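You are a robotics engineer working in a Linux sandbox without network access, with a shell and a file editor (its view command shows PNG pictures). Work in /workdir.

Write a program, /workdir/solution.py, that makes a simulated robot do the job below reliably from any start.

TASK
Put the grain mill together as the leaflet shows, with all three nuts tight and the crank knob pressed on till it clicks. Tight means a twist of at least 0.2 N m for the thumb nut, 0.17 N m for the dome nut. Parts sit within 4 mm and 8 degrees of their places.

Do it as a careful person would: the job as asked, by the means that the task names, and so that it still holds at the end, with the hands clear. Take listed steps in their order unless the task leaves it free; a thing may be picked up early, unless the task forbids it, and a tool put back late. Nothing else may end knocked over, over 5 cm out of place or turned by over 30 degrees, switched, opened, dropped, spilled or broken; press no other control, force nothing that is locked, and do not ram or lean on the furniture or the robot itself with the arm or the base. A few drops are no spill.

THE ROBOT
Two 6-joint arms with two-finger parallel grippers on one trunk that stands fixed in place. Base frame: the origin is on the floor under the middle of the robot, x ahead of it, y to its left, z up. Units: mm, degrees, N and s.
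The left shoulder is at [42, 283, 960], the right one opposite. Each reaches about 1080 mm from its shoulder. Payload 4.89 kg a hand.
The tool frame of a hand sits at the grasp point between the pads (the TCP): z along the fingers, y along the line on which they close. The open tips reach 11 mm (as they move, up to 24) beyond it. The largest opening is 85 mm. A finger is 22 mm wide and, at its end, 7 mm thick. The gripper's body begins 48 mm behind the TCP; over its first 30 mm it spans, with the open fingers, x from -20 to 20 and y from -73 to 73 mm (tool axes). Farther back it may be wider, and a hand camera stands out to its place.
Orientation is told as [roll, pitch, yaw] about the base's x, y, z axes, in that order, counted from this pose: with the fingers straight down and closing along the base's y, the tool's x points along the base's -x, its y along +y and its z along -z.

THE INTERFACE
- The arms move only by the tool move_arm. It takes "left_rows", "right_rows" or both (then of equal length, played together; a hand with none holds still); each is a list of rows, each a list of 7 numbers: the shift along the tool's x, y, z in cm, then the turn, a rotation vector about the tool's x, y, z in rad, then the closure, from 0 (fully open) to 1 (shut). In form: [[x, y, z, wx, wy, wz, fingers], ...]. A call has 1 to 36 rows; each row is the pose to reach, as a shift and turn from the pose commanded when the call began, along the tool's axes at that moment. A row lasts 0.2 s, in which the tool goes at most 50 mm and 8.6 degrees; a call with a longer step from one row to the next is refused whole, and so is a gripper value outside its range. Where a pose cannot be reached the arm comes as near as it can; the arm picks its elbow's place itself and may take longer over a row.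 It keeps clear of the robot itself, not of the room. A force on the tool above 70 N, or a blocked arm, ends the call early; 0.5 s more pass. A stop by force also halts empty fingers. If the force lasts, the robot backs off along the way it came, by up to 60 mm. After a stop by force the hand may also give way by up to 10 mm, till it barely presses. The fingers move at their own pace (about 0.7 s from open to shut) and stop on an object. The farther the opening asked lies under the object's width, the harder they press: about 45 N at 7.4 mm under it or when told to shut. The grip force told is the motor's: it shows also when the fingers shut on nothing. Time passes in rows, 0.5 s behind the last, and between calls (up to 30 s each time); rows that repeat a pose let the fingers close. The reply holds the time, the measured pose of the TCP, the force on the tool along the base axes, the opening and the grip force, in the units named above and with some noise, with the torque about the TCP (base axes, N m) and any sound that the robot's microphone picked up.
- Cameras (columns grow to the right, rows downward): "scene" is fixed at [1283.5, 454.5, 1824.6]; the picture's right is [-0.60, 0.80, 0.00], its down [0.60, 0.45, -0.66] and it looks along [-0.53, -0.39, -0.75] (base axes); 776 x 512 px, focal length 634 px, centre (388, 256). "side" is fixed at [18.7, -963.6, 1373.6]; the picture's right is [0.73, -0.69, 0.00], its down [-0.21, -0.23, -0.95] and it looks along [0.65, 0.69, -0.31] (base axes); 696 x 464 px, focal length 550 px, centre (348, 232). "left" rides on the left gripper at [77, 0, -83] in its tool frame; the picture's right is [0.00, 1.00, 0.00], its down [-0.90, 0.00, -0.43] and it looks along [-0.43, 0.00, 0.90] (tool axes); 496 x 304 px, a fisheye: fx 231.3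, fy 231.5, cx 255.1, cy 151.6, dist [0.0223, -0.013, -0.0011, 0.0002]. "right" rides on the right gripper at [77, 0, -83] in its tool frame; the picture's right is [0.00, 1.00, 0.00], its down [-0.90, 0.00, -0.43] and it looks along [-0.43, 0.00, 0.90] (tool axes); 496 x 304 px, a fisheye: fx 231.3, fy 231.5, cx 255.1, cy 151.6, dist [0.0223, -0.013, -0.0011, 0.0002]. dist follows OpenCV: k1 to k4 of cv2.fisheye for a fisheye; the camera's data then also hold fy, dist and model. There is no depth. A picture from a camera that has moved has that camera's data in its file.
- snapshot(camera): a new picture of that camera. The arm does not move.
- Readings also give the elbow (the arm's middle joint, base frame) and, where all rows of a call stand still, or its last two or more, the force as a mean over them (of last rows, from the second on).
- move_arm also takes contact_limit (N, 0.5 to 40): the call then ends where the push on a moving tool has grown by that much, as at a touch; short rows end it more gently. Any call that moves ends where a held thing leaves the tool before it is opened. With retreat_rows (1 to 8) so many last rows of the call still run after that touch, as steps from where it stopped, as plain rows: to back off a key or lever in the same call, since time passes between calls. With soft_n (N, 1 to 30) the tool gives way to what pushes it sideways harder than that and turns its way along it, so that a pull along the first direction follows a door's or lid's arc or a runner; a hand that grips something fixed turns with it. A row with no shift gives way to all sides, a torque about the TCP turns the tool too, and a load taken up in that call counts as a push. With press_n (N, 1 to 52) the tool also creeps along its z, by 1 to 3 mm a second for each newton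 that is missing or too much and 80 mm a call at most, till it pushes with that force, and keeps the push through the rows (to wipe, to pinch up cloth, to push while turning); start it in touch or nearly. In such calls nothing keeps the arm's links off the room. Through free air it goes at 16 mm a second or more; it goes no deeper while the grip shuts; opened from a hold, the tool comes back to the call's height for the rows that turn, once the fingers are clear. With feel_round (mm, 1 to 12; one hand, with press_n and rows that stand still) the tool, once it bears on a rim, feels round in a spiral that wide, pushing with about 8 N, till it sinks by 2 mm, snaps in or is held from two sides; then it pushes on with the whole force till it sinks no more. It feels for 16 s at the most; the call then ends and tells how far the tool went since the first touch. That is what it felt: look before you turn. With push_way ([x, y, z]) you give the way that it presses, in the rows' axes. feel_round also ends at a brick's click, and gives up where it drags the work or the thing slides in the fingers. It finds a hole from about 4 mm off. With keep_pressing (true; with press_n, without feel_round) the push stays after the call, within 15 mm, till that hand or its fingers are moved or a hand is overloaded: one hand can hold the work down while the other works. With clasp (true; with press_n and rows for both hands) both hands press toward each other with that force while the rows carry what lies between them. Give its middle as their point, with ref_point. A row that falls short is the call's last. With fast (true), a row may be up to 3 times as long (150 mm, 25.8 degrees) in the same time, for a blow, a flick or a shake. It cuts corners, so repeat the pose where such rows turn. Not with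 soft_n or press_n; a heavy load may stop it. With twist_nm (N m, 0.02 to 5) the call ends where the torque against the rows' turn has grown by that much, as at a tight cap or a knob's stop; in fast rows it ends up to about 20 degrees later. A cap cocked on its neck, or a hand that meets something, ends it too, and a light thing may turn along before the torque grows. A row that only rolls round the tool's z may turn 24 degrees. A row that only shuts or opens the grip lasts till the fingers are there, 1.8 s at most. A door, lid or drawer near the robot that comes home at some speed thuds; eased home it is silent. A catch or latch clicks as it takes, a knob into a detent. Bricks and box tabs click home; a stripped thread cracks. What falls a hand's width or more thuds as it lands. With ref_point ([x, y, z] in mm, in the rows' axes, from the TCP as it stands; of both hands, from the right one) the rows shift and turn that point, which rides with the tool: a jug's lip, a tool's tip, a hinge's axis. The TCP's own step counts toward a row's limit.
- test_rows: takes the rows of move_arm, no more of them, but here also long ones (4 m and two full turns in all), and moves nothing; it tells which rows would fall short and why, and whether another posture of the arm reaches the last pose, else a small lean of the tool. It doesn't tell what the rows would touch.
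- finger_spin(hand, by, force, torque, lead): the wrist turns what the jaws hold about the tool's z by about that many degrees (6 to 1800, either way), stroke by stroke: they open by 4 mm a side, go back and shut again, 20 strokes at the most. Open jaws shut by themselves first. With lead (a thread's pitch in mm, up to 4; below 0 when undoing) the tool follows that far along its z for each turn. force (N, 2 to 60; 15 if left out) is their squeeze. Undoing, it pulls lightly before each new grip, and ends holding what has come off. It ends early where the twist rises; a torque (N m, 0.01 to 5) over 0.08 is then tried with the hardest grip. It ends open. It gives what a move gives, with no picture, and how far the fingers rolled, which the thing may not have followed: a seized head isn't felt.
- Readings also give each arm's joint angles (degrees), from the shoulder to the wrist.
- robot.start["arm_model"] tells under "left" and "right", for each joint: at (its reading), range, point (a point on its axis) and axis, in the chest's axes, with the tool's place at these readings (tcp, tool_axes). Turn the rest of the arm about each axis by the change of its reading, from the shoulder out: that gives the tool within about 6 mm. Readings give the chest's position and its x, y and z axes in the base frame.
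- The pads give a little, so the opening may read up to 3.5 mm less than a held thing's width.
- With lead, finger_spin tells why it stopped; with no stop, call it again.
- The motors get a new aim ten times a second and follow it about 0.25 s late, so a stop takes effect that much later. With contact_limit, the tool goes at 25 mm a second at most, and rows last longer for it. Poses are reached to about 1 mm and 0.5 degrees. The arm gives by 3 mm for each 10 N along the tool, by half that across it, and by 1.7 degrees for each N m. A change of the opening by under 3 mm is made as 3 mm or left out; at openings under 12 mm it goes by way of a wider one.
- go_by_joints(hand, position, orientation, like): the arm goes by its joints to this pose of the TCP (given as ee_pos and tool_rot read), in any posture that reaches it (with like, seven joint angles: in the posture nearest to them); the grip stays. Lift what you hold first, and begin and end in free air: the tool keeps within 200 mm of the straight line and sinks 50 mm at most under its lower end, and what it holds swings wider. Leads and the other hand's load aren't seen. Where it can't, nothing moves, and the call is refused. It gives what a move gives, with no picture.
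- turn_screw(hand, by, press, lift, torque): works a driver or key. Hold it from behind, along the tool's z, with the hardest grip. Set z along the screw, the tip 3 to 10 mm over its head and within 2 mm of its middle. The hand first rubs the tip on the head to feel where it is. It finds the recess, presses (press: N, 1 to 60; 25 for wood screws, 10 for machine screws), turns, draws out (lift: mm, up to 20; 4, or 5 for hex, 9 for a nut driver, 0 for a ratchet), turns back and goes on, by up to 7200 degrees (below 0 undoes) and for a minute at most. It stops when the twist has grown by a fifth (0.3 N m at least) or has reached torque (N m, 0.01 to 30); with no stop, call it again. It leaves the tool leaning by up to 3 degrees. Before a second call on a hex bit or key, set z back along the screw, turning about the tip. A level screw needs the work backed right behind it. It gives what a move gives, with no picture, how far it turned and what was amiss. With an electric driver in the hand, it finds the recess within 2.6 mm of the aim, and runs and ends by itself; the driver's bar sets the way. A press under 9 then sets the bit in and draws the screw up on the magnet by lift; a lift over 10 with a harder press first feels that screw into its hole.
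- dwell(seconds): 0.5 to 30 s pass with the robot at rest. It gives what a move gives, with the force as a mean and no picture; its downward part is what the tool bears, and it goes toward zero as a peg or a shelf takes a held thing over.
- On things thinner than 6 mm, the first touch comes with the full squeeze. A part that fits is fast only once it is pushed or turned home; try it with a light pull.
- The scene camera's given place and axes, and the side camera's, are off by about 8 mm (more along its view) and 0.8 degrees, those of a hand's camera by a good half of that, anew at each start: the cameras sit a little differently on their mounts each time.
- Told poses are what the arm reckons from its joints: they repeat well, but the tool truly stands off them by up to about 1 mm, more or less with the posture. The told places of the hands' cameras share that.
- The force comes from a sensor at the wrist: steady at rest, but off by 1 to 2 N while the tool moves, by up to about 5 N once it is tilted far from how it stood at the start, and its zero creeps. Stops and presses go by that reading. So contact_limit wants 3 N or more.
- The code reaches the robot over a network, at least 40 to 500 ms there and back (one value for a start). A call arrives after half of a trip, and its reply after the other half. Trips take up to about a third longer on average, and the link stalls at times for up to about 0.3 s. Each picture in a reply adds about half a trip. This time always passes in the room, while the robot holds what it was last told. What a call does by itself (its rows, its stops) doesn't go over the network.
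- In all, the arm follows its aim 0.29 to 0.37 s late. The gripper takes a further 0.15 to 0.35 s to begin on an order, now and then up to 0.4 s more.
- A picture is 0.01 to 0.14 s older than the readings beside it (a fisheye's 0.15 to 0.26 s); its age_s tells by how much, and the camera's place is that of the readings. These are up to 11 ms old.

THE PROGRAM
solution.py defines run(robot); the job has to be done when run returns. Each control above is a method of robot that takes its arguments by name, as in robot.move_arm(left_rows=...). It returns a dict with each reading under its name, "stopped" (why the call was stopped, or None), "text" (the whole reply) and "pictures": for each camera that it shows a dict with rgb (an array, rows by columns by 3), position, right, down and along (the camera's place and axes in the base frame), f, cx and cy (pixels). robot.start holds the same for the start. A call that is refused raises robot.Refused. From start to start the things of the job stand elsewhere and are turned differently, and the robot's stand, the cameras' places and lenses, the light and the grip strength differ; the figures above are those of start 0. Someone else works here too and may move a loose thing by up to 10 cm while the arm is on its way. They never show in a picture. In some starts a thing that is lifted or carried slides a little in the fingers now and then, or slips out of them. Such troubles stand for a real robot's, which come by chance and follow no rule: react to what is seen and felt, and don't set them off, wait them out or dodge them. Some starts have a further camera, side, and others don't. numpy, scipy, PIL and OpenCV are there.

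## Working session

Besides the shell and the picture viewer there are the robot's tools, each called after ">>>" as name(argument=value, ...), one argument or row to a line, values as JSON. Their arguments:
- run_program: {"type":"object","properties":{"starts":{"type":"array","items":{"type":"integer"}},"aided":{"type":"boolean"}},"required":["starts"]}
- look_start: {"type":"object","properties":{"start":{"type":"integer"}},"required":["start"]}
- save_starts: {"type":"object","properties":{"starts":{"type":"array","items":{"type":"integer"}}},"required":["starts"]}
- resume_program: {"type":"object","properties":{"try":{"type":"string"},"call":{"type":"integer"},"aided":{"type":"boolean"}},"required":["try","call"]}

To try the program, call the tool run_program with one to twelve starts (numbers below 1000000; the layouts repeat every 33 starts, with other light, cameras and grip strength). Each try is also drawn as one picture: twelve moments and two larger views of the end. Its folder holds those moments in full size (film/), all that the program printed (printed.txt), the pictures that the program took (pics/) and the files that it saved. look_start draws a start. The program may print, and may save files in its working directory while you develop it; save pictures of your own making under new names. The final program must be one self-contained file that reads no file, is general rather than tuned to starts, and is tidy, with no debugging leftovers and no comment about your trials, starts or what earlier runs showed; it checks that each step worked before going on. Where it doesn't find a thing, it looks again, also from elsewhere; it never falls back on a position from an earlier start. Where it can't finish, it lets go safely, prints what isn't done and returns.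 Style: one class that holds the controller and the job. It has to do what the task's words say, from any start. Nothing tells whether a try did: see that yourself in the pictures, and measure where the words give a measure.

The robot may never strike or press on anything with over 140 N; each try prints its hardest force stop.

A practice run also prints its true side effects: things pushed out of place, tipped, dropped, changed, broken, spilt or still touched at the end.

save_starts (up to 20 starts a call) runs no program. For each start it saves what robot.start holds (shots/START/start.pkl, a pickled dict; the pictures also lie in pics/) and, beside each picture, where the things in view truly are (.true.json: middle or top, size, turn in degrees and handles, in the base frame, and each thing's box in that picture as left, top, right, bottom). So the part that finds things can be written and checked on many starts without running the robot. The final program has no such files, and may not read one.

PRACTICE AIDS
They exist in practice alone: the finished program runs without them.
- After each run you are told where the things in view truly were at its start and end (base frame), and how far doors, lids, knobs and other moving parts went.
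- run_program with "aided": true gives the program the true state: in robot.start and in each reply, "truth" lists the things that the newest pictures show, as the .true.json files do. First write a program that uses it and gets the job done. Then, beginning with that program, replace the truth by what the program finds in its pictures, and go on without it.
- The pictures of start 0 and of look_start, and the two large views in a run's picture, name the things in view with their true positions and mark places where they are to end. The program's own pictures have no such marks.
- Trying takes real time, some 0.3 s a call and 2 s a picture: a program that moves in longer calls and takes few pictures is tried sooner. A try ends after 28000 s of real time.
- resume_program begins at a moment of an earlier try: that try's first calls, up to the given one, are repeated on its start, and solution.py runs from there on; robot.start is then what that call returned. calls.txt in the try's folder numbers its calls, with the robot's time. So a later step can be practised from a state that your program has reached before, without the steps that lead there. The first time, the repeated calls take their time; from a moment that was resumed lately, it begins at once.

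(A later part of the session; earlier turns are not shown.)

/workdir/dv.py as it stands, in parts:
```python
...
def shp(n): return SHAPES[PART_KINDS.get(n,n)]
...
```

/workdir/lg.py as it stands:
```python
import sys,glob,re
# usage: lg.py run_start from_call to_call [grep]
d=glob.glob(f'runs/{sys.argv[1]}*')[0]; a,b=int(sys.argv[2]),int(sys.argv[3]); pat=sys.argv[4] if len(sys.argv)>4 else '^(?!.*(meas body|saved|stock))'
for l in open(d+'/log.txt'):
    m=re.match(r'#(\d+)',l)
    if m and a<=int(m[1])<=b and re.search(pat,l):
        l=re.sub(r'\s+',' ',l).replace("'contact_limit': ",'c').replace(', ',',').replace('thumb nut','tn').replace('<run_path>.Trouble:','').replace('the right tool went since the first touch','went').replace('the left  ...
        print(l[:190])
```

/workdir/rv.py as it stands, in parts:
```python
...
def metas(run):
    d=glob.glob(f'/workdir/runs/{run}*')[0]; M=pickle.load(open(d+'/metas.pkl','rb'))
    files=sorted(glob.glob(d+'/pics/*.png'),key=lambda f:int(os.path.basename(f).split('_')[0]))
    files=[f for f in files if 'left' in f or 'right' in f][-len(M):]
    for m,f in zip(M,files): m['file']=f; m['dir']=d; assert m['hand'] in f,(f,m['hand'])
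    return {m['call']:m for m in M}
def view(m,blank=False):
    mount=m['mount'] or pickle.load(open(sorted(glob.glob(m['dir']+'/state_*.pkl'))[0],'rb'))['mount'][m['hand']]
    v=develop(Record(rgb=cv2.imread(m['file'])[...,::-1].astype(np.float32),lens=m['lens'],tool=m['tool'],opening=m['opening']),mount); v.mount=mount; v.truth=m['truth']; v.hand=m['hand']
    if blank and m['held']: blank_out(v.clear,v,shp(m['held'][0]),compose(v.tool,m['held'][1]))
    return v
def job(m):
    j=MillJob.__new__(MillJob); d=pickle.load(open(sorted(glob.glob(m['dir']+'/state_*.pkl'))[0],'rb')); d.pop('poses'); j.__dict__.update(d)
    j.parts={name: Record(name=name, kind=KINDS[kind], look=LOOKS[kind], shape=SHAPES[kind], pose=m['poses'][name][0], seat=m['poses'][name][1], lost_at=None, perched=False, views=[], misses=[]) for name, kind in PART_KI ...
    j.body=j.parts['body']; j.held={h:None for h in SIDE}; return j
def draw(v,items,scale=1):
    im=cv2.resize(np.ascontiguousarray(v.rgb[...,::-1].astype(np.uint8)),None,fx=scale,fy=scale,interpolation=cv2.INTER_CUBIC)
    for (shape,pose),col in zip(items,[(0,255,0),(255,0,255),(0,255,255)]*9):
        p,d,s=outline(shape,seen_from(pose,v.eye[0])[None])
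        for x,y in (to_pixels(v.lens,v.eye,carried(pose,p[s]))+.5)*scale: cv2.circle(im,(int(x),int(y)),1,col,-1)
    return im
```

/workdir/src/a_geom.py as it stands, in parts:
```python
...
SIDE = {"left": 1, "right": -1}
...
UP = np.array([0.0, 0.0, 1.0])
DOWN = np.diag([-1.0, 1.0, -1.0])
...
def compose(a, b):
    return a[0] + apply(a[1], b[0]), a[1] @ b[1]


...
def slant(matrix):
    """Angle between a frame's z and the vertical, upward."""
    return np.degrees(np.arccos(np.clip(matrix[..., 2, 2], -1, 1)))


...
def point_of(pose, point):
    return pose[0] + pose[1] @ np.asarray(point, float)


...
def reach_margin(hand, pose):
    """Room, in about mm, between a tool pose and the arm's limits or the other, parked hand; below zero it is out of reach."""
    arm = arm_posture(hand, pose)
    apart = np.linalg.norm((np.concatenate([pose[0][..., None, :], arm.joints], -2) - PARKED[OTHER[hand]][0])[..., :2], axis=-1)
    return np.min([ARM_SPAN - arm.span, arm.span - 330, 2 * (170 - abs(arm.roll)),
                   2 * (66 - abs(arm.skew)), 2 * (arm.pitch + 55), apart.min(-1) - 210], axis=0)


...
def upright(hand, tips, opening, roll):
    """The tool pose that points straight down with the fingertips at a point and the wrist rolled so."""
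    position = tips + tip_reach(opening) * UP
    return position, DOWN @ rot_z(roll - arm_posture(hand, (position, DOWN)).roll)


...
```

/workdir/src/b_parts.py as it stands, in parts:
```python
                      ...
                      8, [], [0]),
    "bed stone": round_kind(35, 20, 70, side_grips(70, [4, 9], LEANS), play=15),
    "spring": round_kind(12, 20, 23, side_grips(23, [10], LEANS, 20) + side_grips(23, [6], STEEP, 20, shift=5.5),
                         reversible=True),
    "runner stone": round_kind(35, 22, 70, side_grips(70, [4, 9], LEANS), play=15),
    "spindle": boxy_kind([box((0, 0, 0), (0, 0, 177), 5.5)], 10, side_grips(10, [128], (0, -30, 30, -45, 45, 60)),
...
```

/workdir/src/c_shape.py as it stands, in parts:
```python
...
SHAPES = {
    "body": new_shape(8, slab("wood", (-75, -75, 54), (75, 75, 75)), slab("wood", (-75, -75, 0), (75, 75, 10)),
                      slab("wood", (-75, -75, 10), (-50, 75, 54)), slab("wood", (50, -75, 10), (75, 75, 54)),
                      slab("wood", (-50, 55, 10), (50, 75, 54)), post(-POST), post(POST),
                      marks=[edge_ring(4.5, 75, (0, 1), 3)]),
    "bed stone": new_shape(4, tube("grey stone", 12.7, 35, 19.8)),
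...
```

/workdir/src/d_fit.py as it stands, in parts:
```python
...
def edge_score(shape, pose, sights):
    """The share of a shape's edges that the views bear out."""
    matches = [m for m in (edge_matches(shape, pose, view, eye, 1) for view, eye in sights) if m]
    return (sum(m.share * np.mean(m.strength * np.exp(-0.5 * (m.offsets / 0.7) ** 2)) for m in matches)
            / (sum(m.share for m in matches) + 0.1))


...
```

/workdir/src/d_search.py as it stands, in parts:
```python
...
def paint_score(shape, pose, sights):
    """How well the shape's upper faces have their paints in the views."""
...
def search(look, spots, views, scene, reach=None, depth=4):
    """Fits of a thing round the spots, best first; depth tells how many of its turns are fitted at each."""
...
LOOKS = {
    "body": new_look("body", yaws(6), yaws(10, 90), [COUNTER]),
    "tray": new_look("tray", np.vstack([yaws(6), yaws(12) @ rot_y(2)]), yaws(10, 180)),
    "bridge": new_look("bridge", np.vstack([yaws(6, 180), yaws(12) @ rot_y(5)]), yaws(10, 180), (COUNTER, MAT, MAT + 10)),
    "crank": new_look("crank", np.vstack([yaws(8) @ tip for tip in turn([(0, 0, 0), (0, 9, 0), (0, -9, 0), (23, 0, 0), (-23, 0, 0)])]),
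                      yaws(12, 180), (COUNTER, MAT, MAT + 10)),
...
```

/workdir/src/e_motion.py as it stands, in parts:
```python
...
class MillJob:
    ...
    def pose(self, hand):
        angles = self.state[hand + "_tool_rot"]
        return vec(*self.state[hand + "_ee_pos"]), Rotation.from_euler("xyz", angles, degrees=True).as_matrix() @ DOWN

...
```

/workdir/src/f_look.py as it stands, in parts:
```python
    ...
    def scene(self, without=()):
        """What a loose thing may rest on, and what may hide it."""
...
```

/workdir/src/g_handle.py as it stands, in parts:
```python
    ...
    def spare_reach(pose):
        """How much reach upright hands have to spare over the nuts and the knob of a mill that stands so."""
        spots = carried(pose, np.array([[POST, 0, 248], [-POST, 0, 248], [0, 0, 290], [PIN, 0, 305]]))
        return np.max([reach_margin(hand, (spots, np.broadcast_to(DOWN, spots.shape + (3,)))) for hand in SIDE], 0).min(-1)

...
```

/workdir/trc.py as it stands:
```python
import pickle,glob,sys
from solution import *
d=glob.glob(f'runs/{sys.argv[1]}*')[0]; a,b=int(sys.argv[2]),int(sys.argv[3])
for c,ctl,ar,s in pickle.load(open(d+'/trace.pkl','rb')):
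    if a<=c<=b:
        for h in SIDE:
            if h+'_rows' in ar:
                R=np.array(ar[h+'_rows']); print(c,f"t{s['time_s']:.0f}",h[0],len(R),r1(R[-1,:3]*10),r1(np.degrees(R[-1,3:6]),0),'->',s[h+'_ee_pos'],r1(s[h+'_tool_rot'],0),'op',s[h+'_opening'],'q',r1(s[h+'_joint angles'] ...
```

```bash
cd /workdir && for s in 121 158 163; do n=$(grep -n "== 18" runs/036_start$s/log.txt | head -1 | sed 's/.*#\([0-9]*\) .*/\1/'); python3 lg.py 036_start$s $n $((n+50)) 'knob|!!!!|==|STOP|press|gauge|heard' | cut -c1-170 | head -32; echo; done
```

```text
#550 t1430 == 18 mount_knob cpu 142 
#555 t1444 confirm knob True 2 0.51 
#559 t1457 confirm knob True 2 0.43 
#566 t1479 r {c5} [437.9,-39.0,14.1] F [1.4,0.8,0.7] Mz 0.02 op 46.8 41.6 q -5 STOP 25 (right) 
#571 t1488 confirm knob True 2 0.46 
#578 t1503 gauge [-0.0,0.0,0.0] [0.3,0.2,-0.3] 0.56 
#580 t1506 gauge [-0.1,0.1,0.0] [0.3,0.1,-0.3] 0.58 
#581 t1510 r {c5} [81.5,-40.8,244.4] F [-0.2,1.1,0.4] Mz -0.02 op 29.6 42.3 q -59 STOP 9 (right) 
#582 t1513 r {'press_n': 3.3} [82.2,-40.6,231.2] F [0.0,1.2,-0.1] Mz -0.01 op 29.6 41.9 q -59 
#583 t1516 r {c5} [82.1,-40.7,225.5] F [-0.5,0.9,1.8] Mz -0.03 op 29.6 41.3 q -59 STOP 7 (right) 
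#588 t1524 meas knob 2 0.44 [-2.2,-1.7,-1.9] [0.1,1.2,0.0] 
#592 t1532 meas knob 4 0.45 [-1.7,-2.6,-1.2] [-0.9,-2.6,0.0] 
#592 t1532 meas knob 4 0.31 [-2.7,-2.1,1.3] [-1.8,1.4,0.0] 
#592 t1532 meas knob 4 0.29 [-3.2,-1.0,7.7] [-2.4,3.6,-0.0] 
#592 t1532 meas knob 4 0.23 [0.1,0.2,13.0] [-2.1,1.5,-0.0] 
#592 t1532 meas knob 4 0.21 [2.4,-1.1,19.9] [-1.3,-3.1,0.0] 
#592 t1532 !!!! CLEAR  the knob is not in its seat 
#599 t1550 gauge [0.1,0.1,0.1] [0.6,0.2,0.0] 0.34 

#508 t1444 == 18 mount_knob cpu 131 
#512 t1454 confirm knob True 2 0.35 
#519 t1475 gauge [0.2,0.0,0.2] [0.5,-1.3,-0.1] 0.27 
#521 t1479 gauge [0.2,-0.0,0.2] [0.8,-1.3,-0.2] 0.22 
#522 t1482 r {c5} [-73.7,-52.0,247.2] F [-1.3,0.2,1.3] Mz 0.03 op 30.1 28.8 q -7 STOP 7 (right) 
#523 t1486 r {'press_n': 3.5} [-72.8,-52.6,246.6] F [-1.0,0.4,1.7] Mz 0.02 op 30.1 28.8 q -7 
#524 t1492 r {'press_n': 3.5} [-72.6,-51.5,245.9] F [0.6,-2.2,4.2] Mz 0.0 op 30.1 28.8 q -7 
#525 t1499 r {'press_n': 3.5} [-73.0,-52.2,236.5] F [-0.8,0.3,0.6] Mz 0.01 op 30.1 28.4 q -7 
#526 t1500 r {c5} [-73.5,-52.3,235.8] F [-0.6,0.1,0.9] Mz 0.03 op 30.1 28.6 q -7 STOP 3 (right) 
#527 t1503 r {'press_n': 7.0} [-73.9,-52.1,235.5] F [-1.7,1.4,7.5] Mz 0.03 op 30.1 28.9 q -7 
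#532 t1512 meas knob 2 0.30 [-5.7,0.4,-3.5] [-2.8,7.9,-0.0] 
#537 t1526 meas knob 4 0.32 [-6.3,0.2,-2.6] [-0.7,5.2,-0.0] 
#537 t1526 meas knob 4 0.21 [-2.4,-0.1,7.0] [-0.5,0.4,-0.0] 
#537 t1526 meas knob 4 0.22 [-1.5,0.2,10.7] [-0.6,-0.9,-0.0] 
#537 t1526 meas knob 4 0.23 [-3.2,0.3,17.3] [-0.7,0.9,-0.0] 
#537 t1526 meas knob 4 0.24 [0.4,1.7,21.5] [2.2,-4.1,-0.0] 
#537 t1526 !!!! CLEAR  the knob is not in its seat 
#544 t1546 gauge [0.0,-0.0,0.1] [0.1,-0.7,0.0] 0.34 
#546 t1550 gauge [-0.0,0.1,0.1] [-0.8,-0.9,0.0] 0.36 
#548 t1558 l {c5} [-71.0,-58.2,222.9] F [0.6,-0.1,2.3] Mz 0.01 op 29.7 27.9 q 47 STOP 20 (left) 
#553 t1566 meas knob 2 0.45 [-1.2,1.2,0.2] [-0.0,-2.2,-0.0] 
#555 t1570 meas knob 1 0.42 [-0.8,1.7,-0.0] [-0.0,-0.0,-0.0] 
#558 t1578 l {c4} [-70.7,-59.4,295.2] F [0.2,-0.1,2.2] Mz -0.01 op 0.0 23.2 q 0 STOP 11 (left) 

#484 t1298 == 18 mount_knob cpu 132 
#489 t1312 confirm knob True 2 0.35 
#496 t1328 gauge [0.2,0.0,0.2] [-1.2,-1.1,-0.0] 0.16 
#498 t1332 gauge [0.2,0.2,0.2] [-0.1,-1.3,0.0] 0.23 
#500 t1336 r {c5} [91.2,-2.0,247.2] F [-0.1,-0.8,-0.7] Mz -0.01 op 29.5 28.8 q -75 STOP 7 (right) 
#501 t1340 r {'press_n': 3.2} [90.3,-2.2,246.8] F [-0.3,-0.8,3.4] Mz -0.02 op 29.5 28.5 q -75 
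#502 t1345 r {'press_n': 3.2} [91.4,-1.8,246.9] F [-0.5,-3.2,3.8] Mz -0.03 op 29.5 28.4 q -75 
#503 t1352 r {'press_n': 3.2} [91.5,-1.8,225.2] F [-0.3,-2.3,3.3] Mz -0.01 op 29.2 29.2 q -75 
#504 t1353 r {c5} [91.5,-2.2,225.3] F [-0.2,-1.8,0.9] Mz -0.02 op 29.2 29.0 q -75 STOP 4 (right) 
#509 t1361 meas knob 2 0.37 [-2.3,-3.6,-2.2] [-1.8,0.3,0.0] 
#513 t1369 meas knob 4 0.37 [-2.6,-4.2,-1.3] [-1.8,-0.8,0.0] 
#513 t1369 meas knob 4 0.35 [-3.1,-3.8,-0.4] [-3.5,0.5,0.0] 
#513 t1369 meas knob 4 0.18 [-1.9,-0.4,4.7] [-0.0,3.6,0.0] 
#513 t1369 meas knob 4 0.18 [-0.1,3.2,15.3] [8.8,2.9,-0.0] 
#513 t1369 meas knob 4 0.21 [1.5,-3.1,21.7] [-5.4,-2.3,0.0] 
#513 t1369 !!!! CLEAR  the knob is not in its seat 
#520 t1388 gauge [0.2,0.1,0.1] [-0.1,0.8,0.0] 0.37 
#522 t1391 gauge [0.1,-0.1,0.1] [-0.1,0.4,-0.0] 0.37 
#524 t1398 r {c5} [92.2,-0.8,223.9] F [-0.4,-0.8,0.7] Mz -0.01 op 29.5 28.6 q -2 STOP 19 (right) 
#529 t1407 meas knob 2 0.41 [0.9,-1.9,-2.2] [-0.5,-1.5,0.0] 
#531 t1411 meas knob 1 0.40 [-0.3,-2.3,0.0] [-0.0,0.0,0.0] 
#534 t1417 r {c4} [92.2,-1.6,294.3] F [-0.5,-0.9,0.4] Mz 0.0 op 0.0 16.8 q 0 STOP 11 (right) 
```

```bash
cd /workdir && cat > t160.py <<'EOF'
from rv import *
M=metas('036_start160'); m=M[max(M)]; j=job(m)
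knob=j.parts['knob']; print(knob.pose[0], j.body.pose[0], j.spare_reach(j.body.pose))
for hand in SIDE:
    for up in(15,8,0):
        p=upright(hand,knob.pose[0]+(47+up)*UP,30,0); print(hand,up,p[0],reach_margin(hand,p))
    print(reach_margin(hand,(knob.pose[0]+50*UP,DOWN)))
M=metas('036_start145'); cs=[c for c in M if 86<c<=91]; j=job(M[cs[-1]]); V=[view(M[c]) for c in cs]; part=j.parts['runner stone']; sc=j.scene(['runner stone']); c=point_of(part.pose,part.shape.centre)
for n in('runner stone','bed stone'):
    f=search(LOOKS[n],[c],V,sc,None,6)[0]; print(n,f.score,edge_score(SHAPES[n],f.pose,f.sights),paint_score(SHAPES[n],f.pose,f.sights),slant(f.pose[1]))
M=metas('036_start162')
cv2.imwrite('v_a.png',np.vstack([np.hstack([draw(v,[],1.5) for v in V]),np.hstack([draw(view(M[c]),[(shp('spindle'),compose(M[c]['tool'],M[c]['held'][1]))],1.5) for c in(119,121)])]))
EOF
OMP_NUM_THREADS=1 python3 t160.py; python3 trc.py 036_start162 115 121 | cut -c1-200; grep -n "def upright" -A8 src/a_geom.py;  grep -n "def reach_margin" -A14 src/a_geom.py
```

```text
[ 707.79047884  -38.89474263 1139.9995308 ] [682.77548208  47.5605643  915.00013115] 17.292038401360173
left 15 [ 707.79047884  -38.89474263 1225.87117704] -38.80139743990867
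left 8 [ 707.79047884  -38.89474263 1218.87117704] -34.64149520744377
left 0 [ 707.79047884  -38.89474263 1210.87117704] -29.933419323882276
-17.887608349036668
right 15 [ 707.79047884  -38.89474263 1225.87117704] -4.7648951314801025
right 8 [ 707.79047884  -38.89474263 1218.87117704] -0.43073393399663473
right 0 [ 707.79047884  -38.89474263 1210.87117704] 4.47677518981493
17.043826035220718
runner stone 0.31959586447291416 0.6935189861464721 0.5738752164893387 19.599632280020426
bed stone 0.473686809599441 0.719755260277614 0.7708190259315985 19.93070825975716
115 t323 l 11 [19.9, -0.0, 33.9] [0.0, -0.0, 0.0] -> [806.8, 258.5, 1078.3] [0.0, -30.0, -2.0] op 34.0 q [2.0, 24.0, 0.0, 83.0, 136.0, 90.0, 0.0]  
116 t325 l 2 [0.0, 0.0, 0.0] [0.0, 0.0, 0.0] -> [806.8, 258.6, 1078.3] [0.0, -30.0, -2.0] op 10.0 q [2.0, 24.0, 0.0, 83.0, 136.0, 90.0, 0.0]  
117 t328 l 7 [-18.0, 0.0, -31.2] [0.0, 0.0, 0.0] -> [806.7, 258.9, 1114.0] [0.0, -30.0, -2.0] op 6.8 q [2.0, 22.0, 0.0, 79.0, 131.0, 90.0, 0.0]  
118 t332 l 15 [-0.6, -289.5, -192.3] [11.0, -0.0, 18.0] -> [703.5, -28.4, 1280.4] [0.0, -30.0, -22.0] op 6.8 q [26.0, 26.0, 0.0, 49.0, 105.0, 92.0, 3.0]  
120 t335 l 9 [65.9, 0.1, 61.7] [0.0, -0.0, -0.0] -> [679.2, -18.3, 1194.2] [-0.0, -30.0, -22.0] op 6.8 q [26.0, 20.0, 0.0, 70.0, 121.0, 91.0, 3.0]  
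163:def upright(hand, tips, opening, roll):
164-    """The tool pose that points straight down with the fingertips at a point and the wrist rolled so."""
165-    position = tips + tip_reach(opening) * UP
166-    return position, DOWN @ rot_z(roll - arm_posture(hand, (position, DOWN)).roll)
167-
168-
169-def strain(matrices):
170-    """How awkward it is to pick something up with the tool leaning so, or with one finger lower than the other."""
171-    return (slant(matrices @ DOWN) / 40) ** 2 + (matrices[..., 2, 1] / 0.14) ** 2
142:def reach_margin(hand, pose):
143-    """Room, in about mm, between a tool pose and the arm's limits or the other, parked hand; below zero it is out of reach."""
144-    arm = arm_posture(hand, pose)
145-    apart = np.linalg.norm((np.concatenate([pose[0][..., None, :], arm.joints], -2) - PARKED[OTHER[hand]][0])[..., :2], axis=-1)
146-    return np.min([ARM_SPAN - arm.span, arm.span - 330, 2 * (170 - abs(arm.roll)),
147-                   2 * (66 - abs(arm.skew)), 2 * (arm.pitch + 55), apart.min(-1) - 210], axis=0)
148-
149-
150-def nearer_hand(point):
151-    return "left" if point[1] > 0 else "right"
152-
153-
154-def tip_reach(opening):
155-    """How far the fingertips stand beyond the TCP."""
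156-    return np.sqrt(57.15 ** 2 - (opening / 2 - 5.6) ** 2) - 32.5
```

View /workdir/v_a.png

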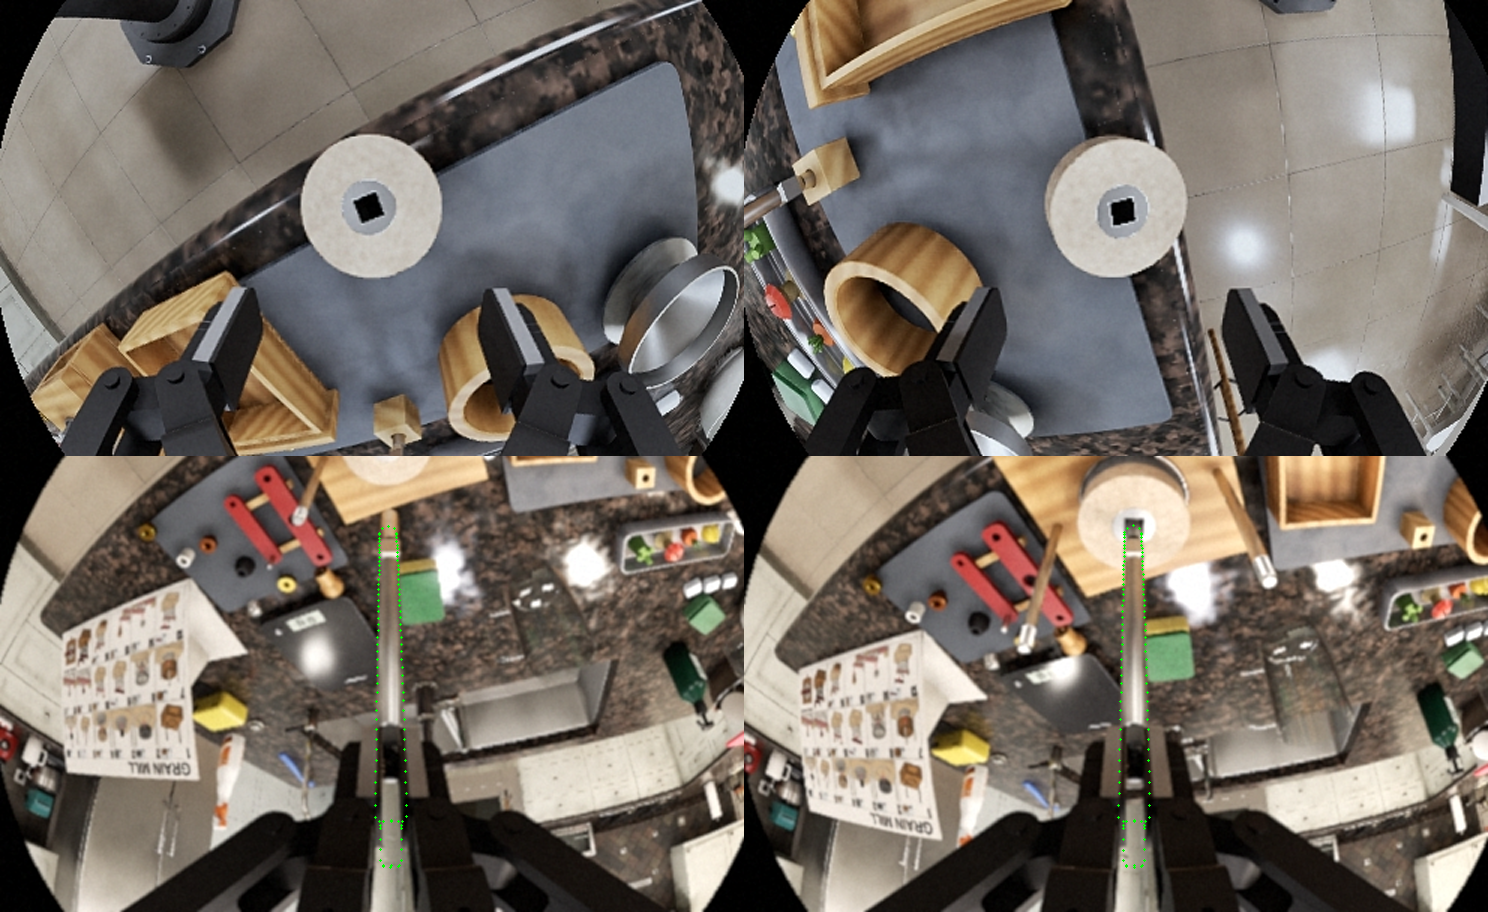

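```bash
cd /workdir; wc -l src/*; cat mk.sh; cat src/f_look.py
```

```text
   237 src/a_geom.py
   158 src/b_parts.py
   145 src/c_see.py
   203 src/c_shape.py
    84 src/d_fit.py
   288 src/d_search.py
   321 src/e_motion.py
   323 src/f_look.py
   295 src/g_handle.py
   348 src/h_job.py
   105 src/x_dev.py
    24 src/y_data.py
    10 src/y_exp.py
     4 src/y_full.py
    20 src/y_servo.py
  2565 total
#!/bin/bash
cd /workdir/src && cat a_geom.py b_parts.py $(ls c_*.py d_*.py 2>/dev/null) e_motion.py $(ls f_*.py g_*.py h_*.py 2>/dev/null) x_dev.py ${1:-y_full.py} > ../solution.py && cd .. && python3 -c "import solution"

    # ------------------------------------------------------------ looking

    def snapshot(self, hand):
        picture = self.robot.snapshot(camera=hand)["pictures"][hand]
        return new_view(picture, compose(told_eye(picture), inverse(self.told_mount[hand])), self.opening(hand))

    def look(self, hand):
        """Takes a view; what the hand holds is measured in it and then left out of it."""
        view, hold = develop(self.snapshot(hand), self.mount[hand]), self.held[hand]
        self.idle_force[hand] = self.force(hand)[2]
        if hold:
            self.gauge(hold, view, self.mount[hand])
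            blank_out(view.clear, view, hold.part.shape, compose(view.tool, hold.pose))
            tips = seen_from(hold.pose, vec(-11, 0, 0, 11, 0, 0).reshape(2, 3) + tip_reach(hold.width) * UP)
            loose = hold.part.kind.height - tips[:, 2].min() < 3.5 or hold.by_wall and hold.score < 0.18
            if loose and len(hold.part.misses) < 3:
                hold.part.misses.append(compose(hold.origin, inverse(hold.pose))[1])
                raise Trouble(f"the {hold.part.name} has slid in the fingers")
        return view

    def gauge(self, hold, view, mount):
        """Measures how a part lies in the fingers: as it was gripped, unless it has clearly slid, swung or drooped.

        One view tells little about distance, so the fits stay close to what they start from."""
        shape, sights, down = hold.part.shape, [(view, mount)], -view.tool[1][2]
        pads, sag = vec(0, 0, tip_reach(hold.width) - 11), unit(down * [1, 0, 1])
        hinge = unit(np.cross(point_of(hold.gripped, shape.centre) * [0, 1, 0], down) + 1e-9)
        changes = (product((0, 3, 6, 10), (0, -5, 5, -11, 11), (0, 2.5, 5, 7.5, 10)) if hold.by_wall
                   else product((0, 2, 4, 6, 8.5, 11, 14), (0, -7, 7, -14, 14, -22, 22), (0,)))
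        fits, edges = [], edges_in_view(shape, hold.gripped, sights) + 1
        for slide, swing, droop in changes:
            start = compose((pads + slide * sag, turn(droop * hinge) @ rot_y(swing)), raised(hold.gripped, -pads[2]))
            pose = fit(shape, start, sights, SNUG)
            likely = (1 - (slide + abs(swing)) / 100) * min(1.15 * edges_in_view(shape, pose, sights) / edges, 1)
            fits.append(Record(pose=pose, score=likely * edge_score(shape, pose, sights)))
        best = max(fits, key=lambda found: found.score)
        if best.score > (max(1.2 * fits[0].score, 0.22) if hold.by_wall else max(1.45 * fits[0].score, 0.32)):
            hold.gripped = best.pose
        else:
            best = fits[0]
        hold.pose, hold.score = best.pose, best.score

    def view_pose(self, hand, target, distance, earlier=(), without=(), toward=None):
        """A free pose near the present one that shows the target from a side not seen earlier, or from a given one."""
        spins, leans, extra = [a.ravel() for a in np.meshgrid(np.arange(-180, 180, 15), (0, -20, 20, -35), (0, 40, 90, 150))]
        matrices = rot_z(spins) @ rot_y(leans) @ DOWN
        sights = matrices @ SIGHT
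        eyes = target - (distance + extra[:, None]) * sights
        poses = eyes - matrices @ EYE[0], matrices
        centres, radii = hand_balls(hand, poses, self.tool_balls(hand))
        reach = np.minimum(reach_margin(hand, poses), reach_margin(hand, raised(poses, 30)))
        free = (reach > 5) & (lift_needed(self.blocks(), centres, radii + 16) <= 0)
        line = target - sights[:, None] * np.arange(30, 200, 8)[:, None]
        screened = (gaps(self.blocks(without), line, 6) < 0).sum(1) > 1
        rolls = arm_posture(hand, poses).roll - self.wrist(hand)
        cost = extra / 20 + abs(leans) / 15 + abs(rolls) / 45 + 8 * screened + np.maximum(40 - reach, 0) / 20
        for view in earlier:
            cost += np.maximum(35 - angle_between(sights, target - view.eye[0]), 0) / 4
        if toward is not None:
            cost += angle_between(sights, toward) / 2
        for k in np.argsort(cost + 1000 * ~free)[:40]:
            if free[k] and self.route(hand, (poses[0][k], matrices[k])):
                return poses[0][k], matrices[k]
        return None

    def inspect(self, hand, targets, distance, earlier=(), **options):
        """Takes a view of each target, every one from another side."""
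        views = []
        self.park(OTHER[hand])
        for target in targets:
            pose = self.view_pose(hand, target, distance, [*earlier, *views][-3:], **options)
            if pose is not None:
                self.travel({hand: pose}, rest=3)
                views.append(self.look(hand))
        return views

    # ------------------------------------------------------------ finding things

    def scene(self, without=()):
        """What a loose thing may rest on, and what may hide it."""
        def blocks_of(names):
            return [each for name in names if name not in without and self.parts[name].pose is not None
                    for each in part_blocks(self.parts[name].kind, self.parts[name].pose)]

        mill = ["body"] + [name for name in ("bed stone", "runner stone") if self.parts[name].seat is not None]
        fixed = [each for name, pose in self.fixtures.items() if "board" in name for each in part_blocks(FIXTURES[name], pose)]
        return Record(ground=np.array([COUNTER_BLOCK] + fixed + blocks_of(mill)),
                      screens=np.array([COUNTER_BLOCK] + blocks_of(["body", "tray", "casing", "hopper"])))

    def find(self, name, spots, views):
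        """The pose of the one thing of this name round the spots."""
        fits = search(LOOKS[name], spots, views, self.scene([name]))
        if not fits or fits[0].score < 0.15:
            raise Trouble(f"the {name} was not found")
        return fits[0].pose

    def identify(self, names, zone, views, strictness=1.0):
        """Finds loose parts in a zone, the surest first, as each one found makes the rest easier."""
        for least in (0.42, 0.32, 0):
            missing = [self.parts[name] for name in names if self.parts[name].pose is None]
            if not missing:
                return
            scene, fits = self.scene(), {}
            known = np.array([COUNTER_BLOCK] + [each for part in self.parts.values() if part.pose is not None
                                                for each in part_blocks(part.kind, part.pose)])
            for part in missing:
                if id(part.look) not in fits:
                    found = search(part.look, sweep(part.look, zone, views, scene, 5), views, scene)
                    fits[id(part.look)] = [each for each in found if gaps(known, each.centre, 0) > 1]
            for name, found in assign({part.name: fits[id(part.look)] for part in missing}).items():
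                part = self.parts[name]
                if found.score > max(least, strictness * part.look.least):
                    part.pose = found.pose
                    account_for(views, part.shape, part.pose)

    def survey(self):
        """Flies both cameras over the work place, which also shows how they sit on the hands."""
        taken = {hand: [] for hand in SIDE}
        for stop in SURVEY:
            goals = {hand: (vec(x, y, SURVEY_HEIGHT), rot_z(yaw) @ DOWN) for hand, (x, y, yaw) in stop.items()}
            if self.mount:
                self.travel(goals, rest=3)
            else:
                self.glide(goals, 42, rest=3)
            for hand in SIDE:
                taken[hand].append(self.snapshot(hand))
        self.mount = self.mount or {hand: calibrate(taken[hand]) for hand in SIDE}
        return [develop(view, self.mount[hand]) for hand in SIDE for view in taken[hand]]

    def take_stock(self):
        """Finds the body, the boards, what stands round them, and the parts."""
        views = self.survey()
        self.body.pose = self.find("body", sweep(LOOKS["body"], WORK_PLACE, views, self.scene(), 3), views)
        beside = self.body.pose[0][:2] + [[-80, -310], [80, -150]]
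        board = self.find("small board", sweep(LOOKS["small board"], beside, views, self.scene(), 3), views)
        for name, fixture in FIXTURES.items():
            self.fixtures[name] = self.find(name, [board[0] + fixture.place + SHAPES[name].centre], views)
        self.parts["spindle"].pose = self.spindle_in_block(views)
        self.sort_out(views)

    def spindle_in_block(self, views):
        board = self.fixtures["long board"]
        return self.find("spindle", [point_of(board, (60, -55, 96))], views)[0], board[1]

    def sort_out(self, views):
        """Finds the parts whose places are not known, on and round the two boards."""
        small, long = self.fixtures["small board"], self.fixtures["long board"]
        self.discount(views)
        self.identify(BIG_PARTS, long[0][:2] + [[-130, -280], [130, 300]], views)
        zone = small[0][:2] + [[-130, -190], [150, 170]]
        self.identify(LONG_PARTS, zone, views)
        if any(self.parts[name].pose is None for name in LONG_PARTS + SMALL_PARTS):
            near = self.inspect("right", carried(small, vec(-60, 10, 18, -60, -70, 18, 80, -70, 18, 80, 10, 18).reshape(4, 3)), 190)
            self.discount(near)
            self.identify(LONG_PARTS + SMALL_PARTS, zone, views + near)

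    def discount(self, views):
        """Leaves what is known out of the search in these views."""
        for name in ("sponge", "leaflet"):
            account_for(views, SHAPES[name], self.fixtures[name])
        for part in self.parts.values():
            if part.pose is not None:
                account_for(views, part.shape, part.pose)

    def hunt(self, part, attempt):
        """Looks for a part that is not where it was: round its last place and the mill's foot, then everywhere."""
        part.pose, part.look = None, FALLEN_LOOKS.get(part.name, part.look)
        if part.lost_at is not None and attempt < 2:
            ring = np.append(part.lost_at[:2], MAT + 15) + circle(60 + 60 * attempt, 0, 3 + 2 * attempt)
            outward = (ring - self.body.pose[0]) * [1, 1, 0]
            ring += unit(outward) * np.maximum(135 - np.linalg.norm(outward, axis=1, keepdims=True), 0)
            views = self.inspect(nearer_hand(part.lost_at), ring, 240 + 30 * attempt, part.views)
            self.discount(views)
            self.identify([part.name], np.array([ring.min(0) - 85, ring.max(0) + 85])[:, :2], views, 0.75)
            return
        for name in BIG_PARTS + LONG_PARTS + SMALL_PARTS:
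            if self.parts[name].seat is None:
                self.parts[name].pose = None
        views = self.survey()
        self.sort_out(views)
        self.identify([part.name], self.fixtures["small board"][0][:2] + [[-130, -280], [300, 950]], views, 0.85)

    def confirm(self, part, hand):
        """Measures a loose part from two sides, or four if in doubt how it lies; tells whether it is where it was."""
        centre, scene, views = point_of(part.pose, part.shape.centre), self.scene([part.name]), []
        for _ in range(2):
            views += self.inspect(hand, [centre] * 2, 125 + 0.8 * part.shape.size, views or part.views, without=[part.name])
            fits = search(part.look, [centre], views, scene, part.look.reach + 8, 30 if part.shape.size < 50 else 6)
            if not fits or fits[0].score < 0.7 * part.look.least or not in_doubt(fits, part.kind.reversible):
                break
        part.views = views
        if not fits or fits[0].score < part.look.least:
            return False
        kind = PART_KINDS[part.name]
        for rival in [rival for group in LOOKALIKES if kind in group for rival in group if rival != kind]:
            if search(LOOKS[rival], [fits[0].centre], views, scene)[0].score > 1.3 * fits[0].score:
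                return False
        part.pose = self.keyed(part, fits[0].pose)
        return True

    def keyed(self, part, pose):
        """The spindle's squares are too small to see; they lie as the block holds them."""
        return (pose[0], self.fixtures["long board"][1]) if part.name == "spindle" else pose

    def locate(self, part, hand=None):
        """Makes sure of a loose part's pose, searching for it where it has gone."""
        if part.pose is not None:
            if self.confirm(part, hand or nearer_hand(part.pose[0])):
                return
            part.lost_at = part.pose[0]
        for attempt in range(3):
            self.hunt(part, attempt)
            if part.pose is not None and self.confirm(part, nearer_hand(part.pose[0])):
                return
        part.pose = None
        raise Trouble(f"the {part.name} was not found")

    # ------------------------------------------------------------ measuring the mill

    def set_mill(self, pose):
        self.body.pose = pose
        for part in self.parts.values():
            if part.seat is not None:
                part.pose = compose(pose, part.seat)

    def in_mill(self, part, pose, focus=None):
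        """The shape of a part at a pose, with the rest of the mill round it."""
        return amid(part.shape, [(other.shape, compose(inverse(pose), other.pose)) for other in self.parts.values()
                                 if other is not part and (other is self.body or other.seat is not None)], focus)

    def measure(self, part, views, slack, focus=None, spread=3, start=None):
        """Fits a part of the mill among the others; gives its pose and how well it shows there."""
        start = start or part.pose
        shape, sights = self.in_mill(part, part.pose if part is self.body else start, focus), sights_of(views)
        pose = fit(shape, start, sights, slack, spreads=(spread, 2.5, 2, 1.5, 1, 1))
        return Record(pose=pose, score=edge_score(shape, pose, sights))

    def measure_mill(self, views, shifts=((0, 0),), reach=18, spin=10):
        """Fits the mill where it was; where that is not borne out, scans for it so far round places shifted so."""
        def worth(found):
            return found.score * min(edges_in_view(shape, found.pose, sights) / 80, 1)

        shape, sights = self.in_mill(self.body, self.body.pose), sights_of(views)
        last = placed(*self.body.pose[0][:2], COUNTER, yaw_of(self.body.pose[1]))
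        if edges_in_view(shape, last, sights) < 40 and not self.mill_lost:
            return
        found = self.measure(self.body, views, (1.5, 1.5, 0.02, 0.01, 0.01, 1), start=last)
        if views and found.score < 0.62:
            turns = last[1] @ yaws(5, spin + 1, -spin)
            hits = [hit for shift in shifts for hit in scan(shape, last[0] + (*shift, 0), turns, [COUNTER], sights, reach)[:3]]
            starts = [last] + [pose for _, pose in sorted(hits, key=lambda hit: -hit[0])[:4]]
            other = max((self.measure(self.body, views, (4, 4, 0.02, 0.01, 0.01, 3), None, spread, start)
                         for start in starts for spread in (3, 6)), key=worth)
            found = other if worth(other) > max(1.22 * found.score, 0.36) else found
        self.mill_lost = found.score < 0.27
        if self.mill_lost:
            raise Trouble("the mill is not where it was")
        self.set_mill(found.pose)

    def find_mill_again(self):
        last = self.body.pose[0]
        views = self.inspect(nearer_hand(last), last + circle(60, 75, 3), 330)
        self.measure_mill(views, list(product((-80, 0, 80), repeat=2)), 42, 40)

    def measure_seat(self, step, views):
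        """The pose of a step's seat, going by what shows round its mouth, and how well that shows."""
        self.measure_mill(views)
        if step.on == "crank":
            self.measure_spin(self.parts["crank"], views, range(-12, 13, 6))
        found = self.measure(self.parts[step.on], views, FIRM, (step.mouth, step.around))
        return Record(pose=compose(found.pose, step.seat), score=found.score)

    def measure_spin(self, part, views, spins, focus=None):
        """Finds how a part is turned about the spindle, trying these turns from how it was."""
        fits = [self.measure(part, views, (1, 1, 0.5, 0.3, 0.3, 5), focus, 4, compose(part.pose, placed(yaw=spin)))
                for spin in spins]
        best = max(fits, key=lambda found: found.score * (0.3 + paint_score(part.shape, found.pose, sights_of(views))))
        self.seat(part, placed(*part.seat[0], yaw_of(self.body.pose[1].T @ best.pose[1])))

    def seat(self, part, seat):
        """Counts a part as sitting so in the mill's frame."""
        part.seat, part.pose = seat, compose(self.body.pose, seat)

    def look_at(self, part, count=2, earlier=()):
        """Views of a part of the mill, with the mill measured anew."""
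        top = point_of(part.pose, part.shape.centre * [1, 1, 2])
        views = self.inspect(self.nearest_hand(top), [top] * count, 115 + 0.6 * part.shape.size, earlier, without=[part.name])
        self.measure_mill(views)
        return views

    def nearest_hand(self, point):
        return min(SIDE, key=lambda hand: np.linalg.norm(self.aim[hand][0] - point))

    def check_seat(self, part):
        """Makes sure by sight that a part sits in its seat; gives the views."""
        views = []
        for again in (False, True):
            views += self.look_at(part, earlier=views)
            fits = [self.measure(part, views, (2.5, 2.5, 2.5, 4, 4, 3), start=raised(part.pose, lift))
                    for lift in ((0, 4, 8, 14, 21) if again else (0,))]
            found = max(fits, key=lambda found: found.score)
            shift, matrix = compose(inverse(part.pose), found.pose)
            if found.score > 0.3 and np.linalg.norm(shift * [1, 1, 0.5 if part.name in THREADS else 1]) < 3.2 and slant(matrix) < 7:
                return views
        part.seat, part.views, part.perched = None, [], found.score > 0.3
        part.pose, part.lost_at = found.pose if part.perched else None, part.pose[0]
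        raise Trouble(f"the {part.name} is not in its seat")

    def find_front(self):
        """The body looks the same from both sides when seen from above, so its faces are looked at."""
        sides = sorted((compose(self.body.pose, placed(yaw=yaw)) for yaw in (0, 180)), key=lambda pose: -pose[1][:, 1] @ (1, 0.3, 0))
        for count, pose in enumerate(sides * 2):
            face = point_of(pose, (0, -75, 45))
            views = self.inspect(nearer_hand(face - 100 * pose[1][:, 1]), [face], 230, toward=pose[1][:, 1] - UP)
            if views and angle_between(-pose[1][:, 1], views[0].eye[0] - face) < 58:
                self.set_mill(pose)
                self.measure_mill(views)
                signs = front_signs(views[0], self.body.pose)
                if signs and (signs[0] == signs[1] or count > 1):
                    self.set_mill(compose(self.body.pose, placed(yaw=0 if signs[0] else 180)))
                    return
        raise Trouble("the body's opening was not seen")
```

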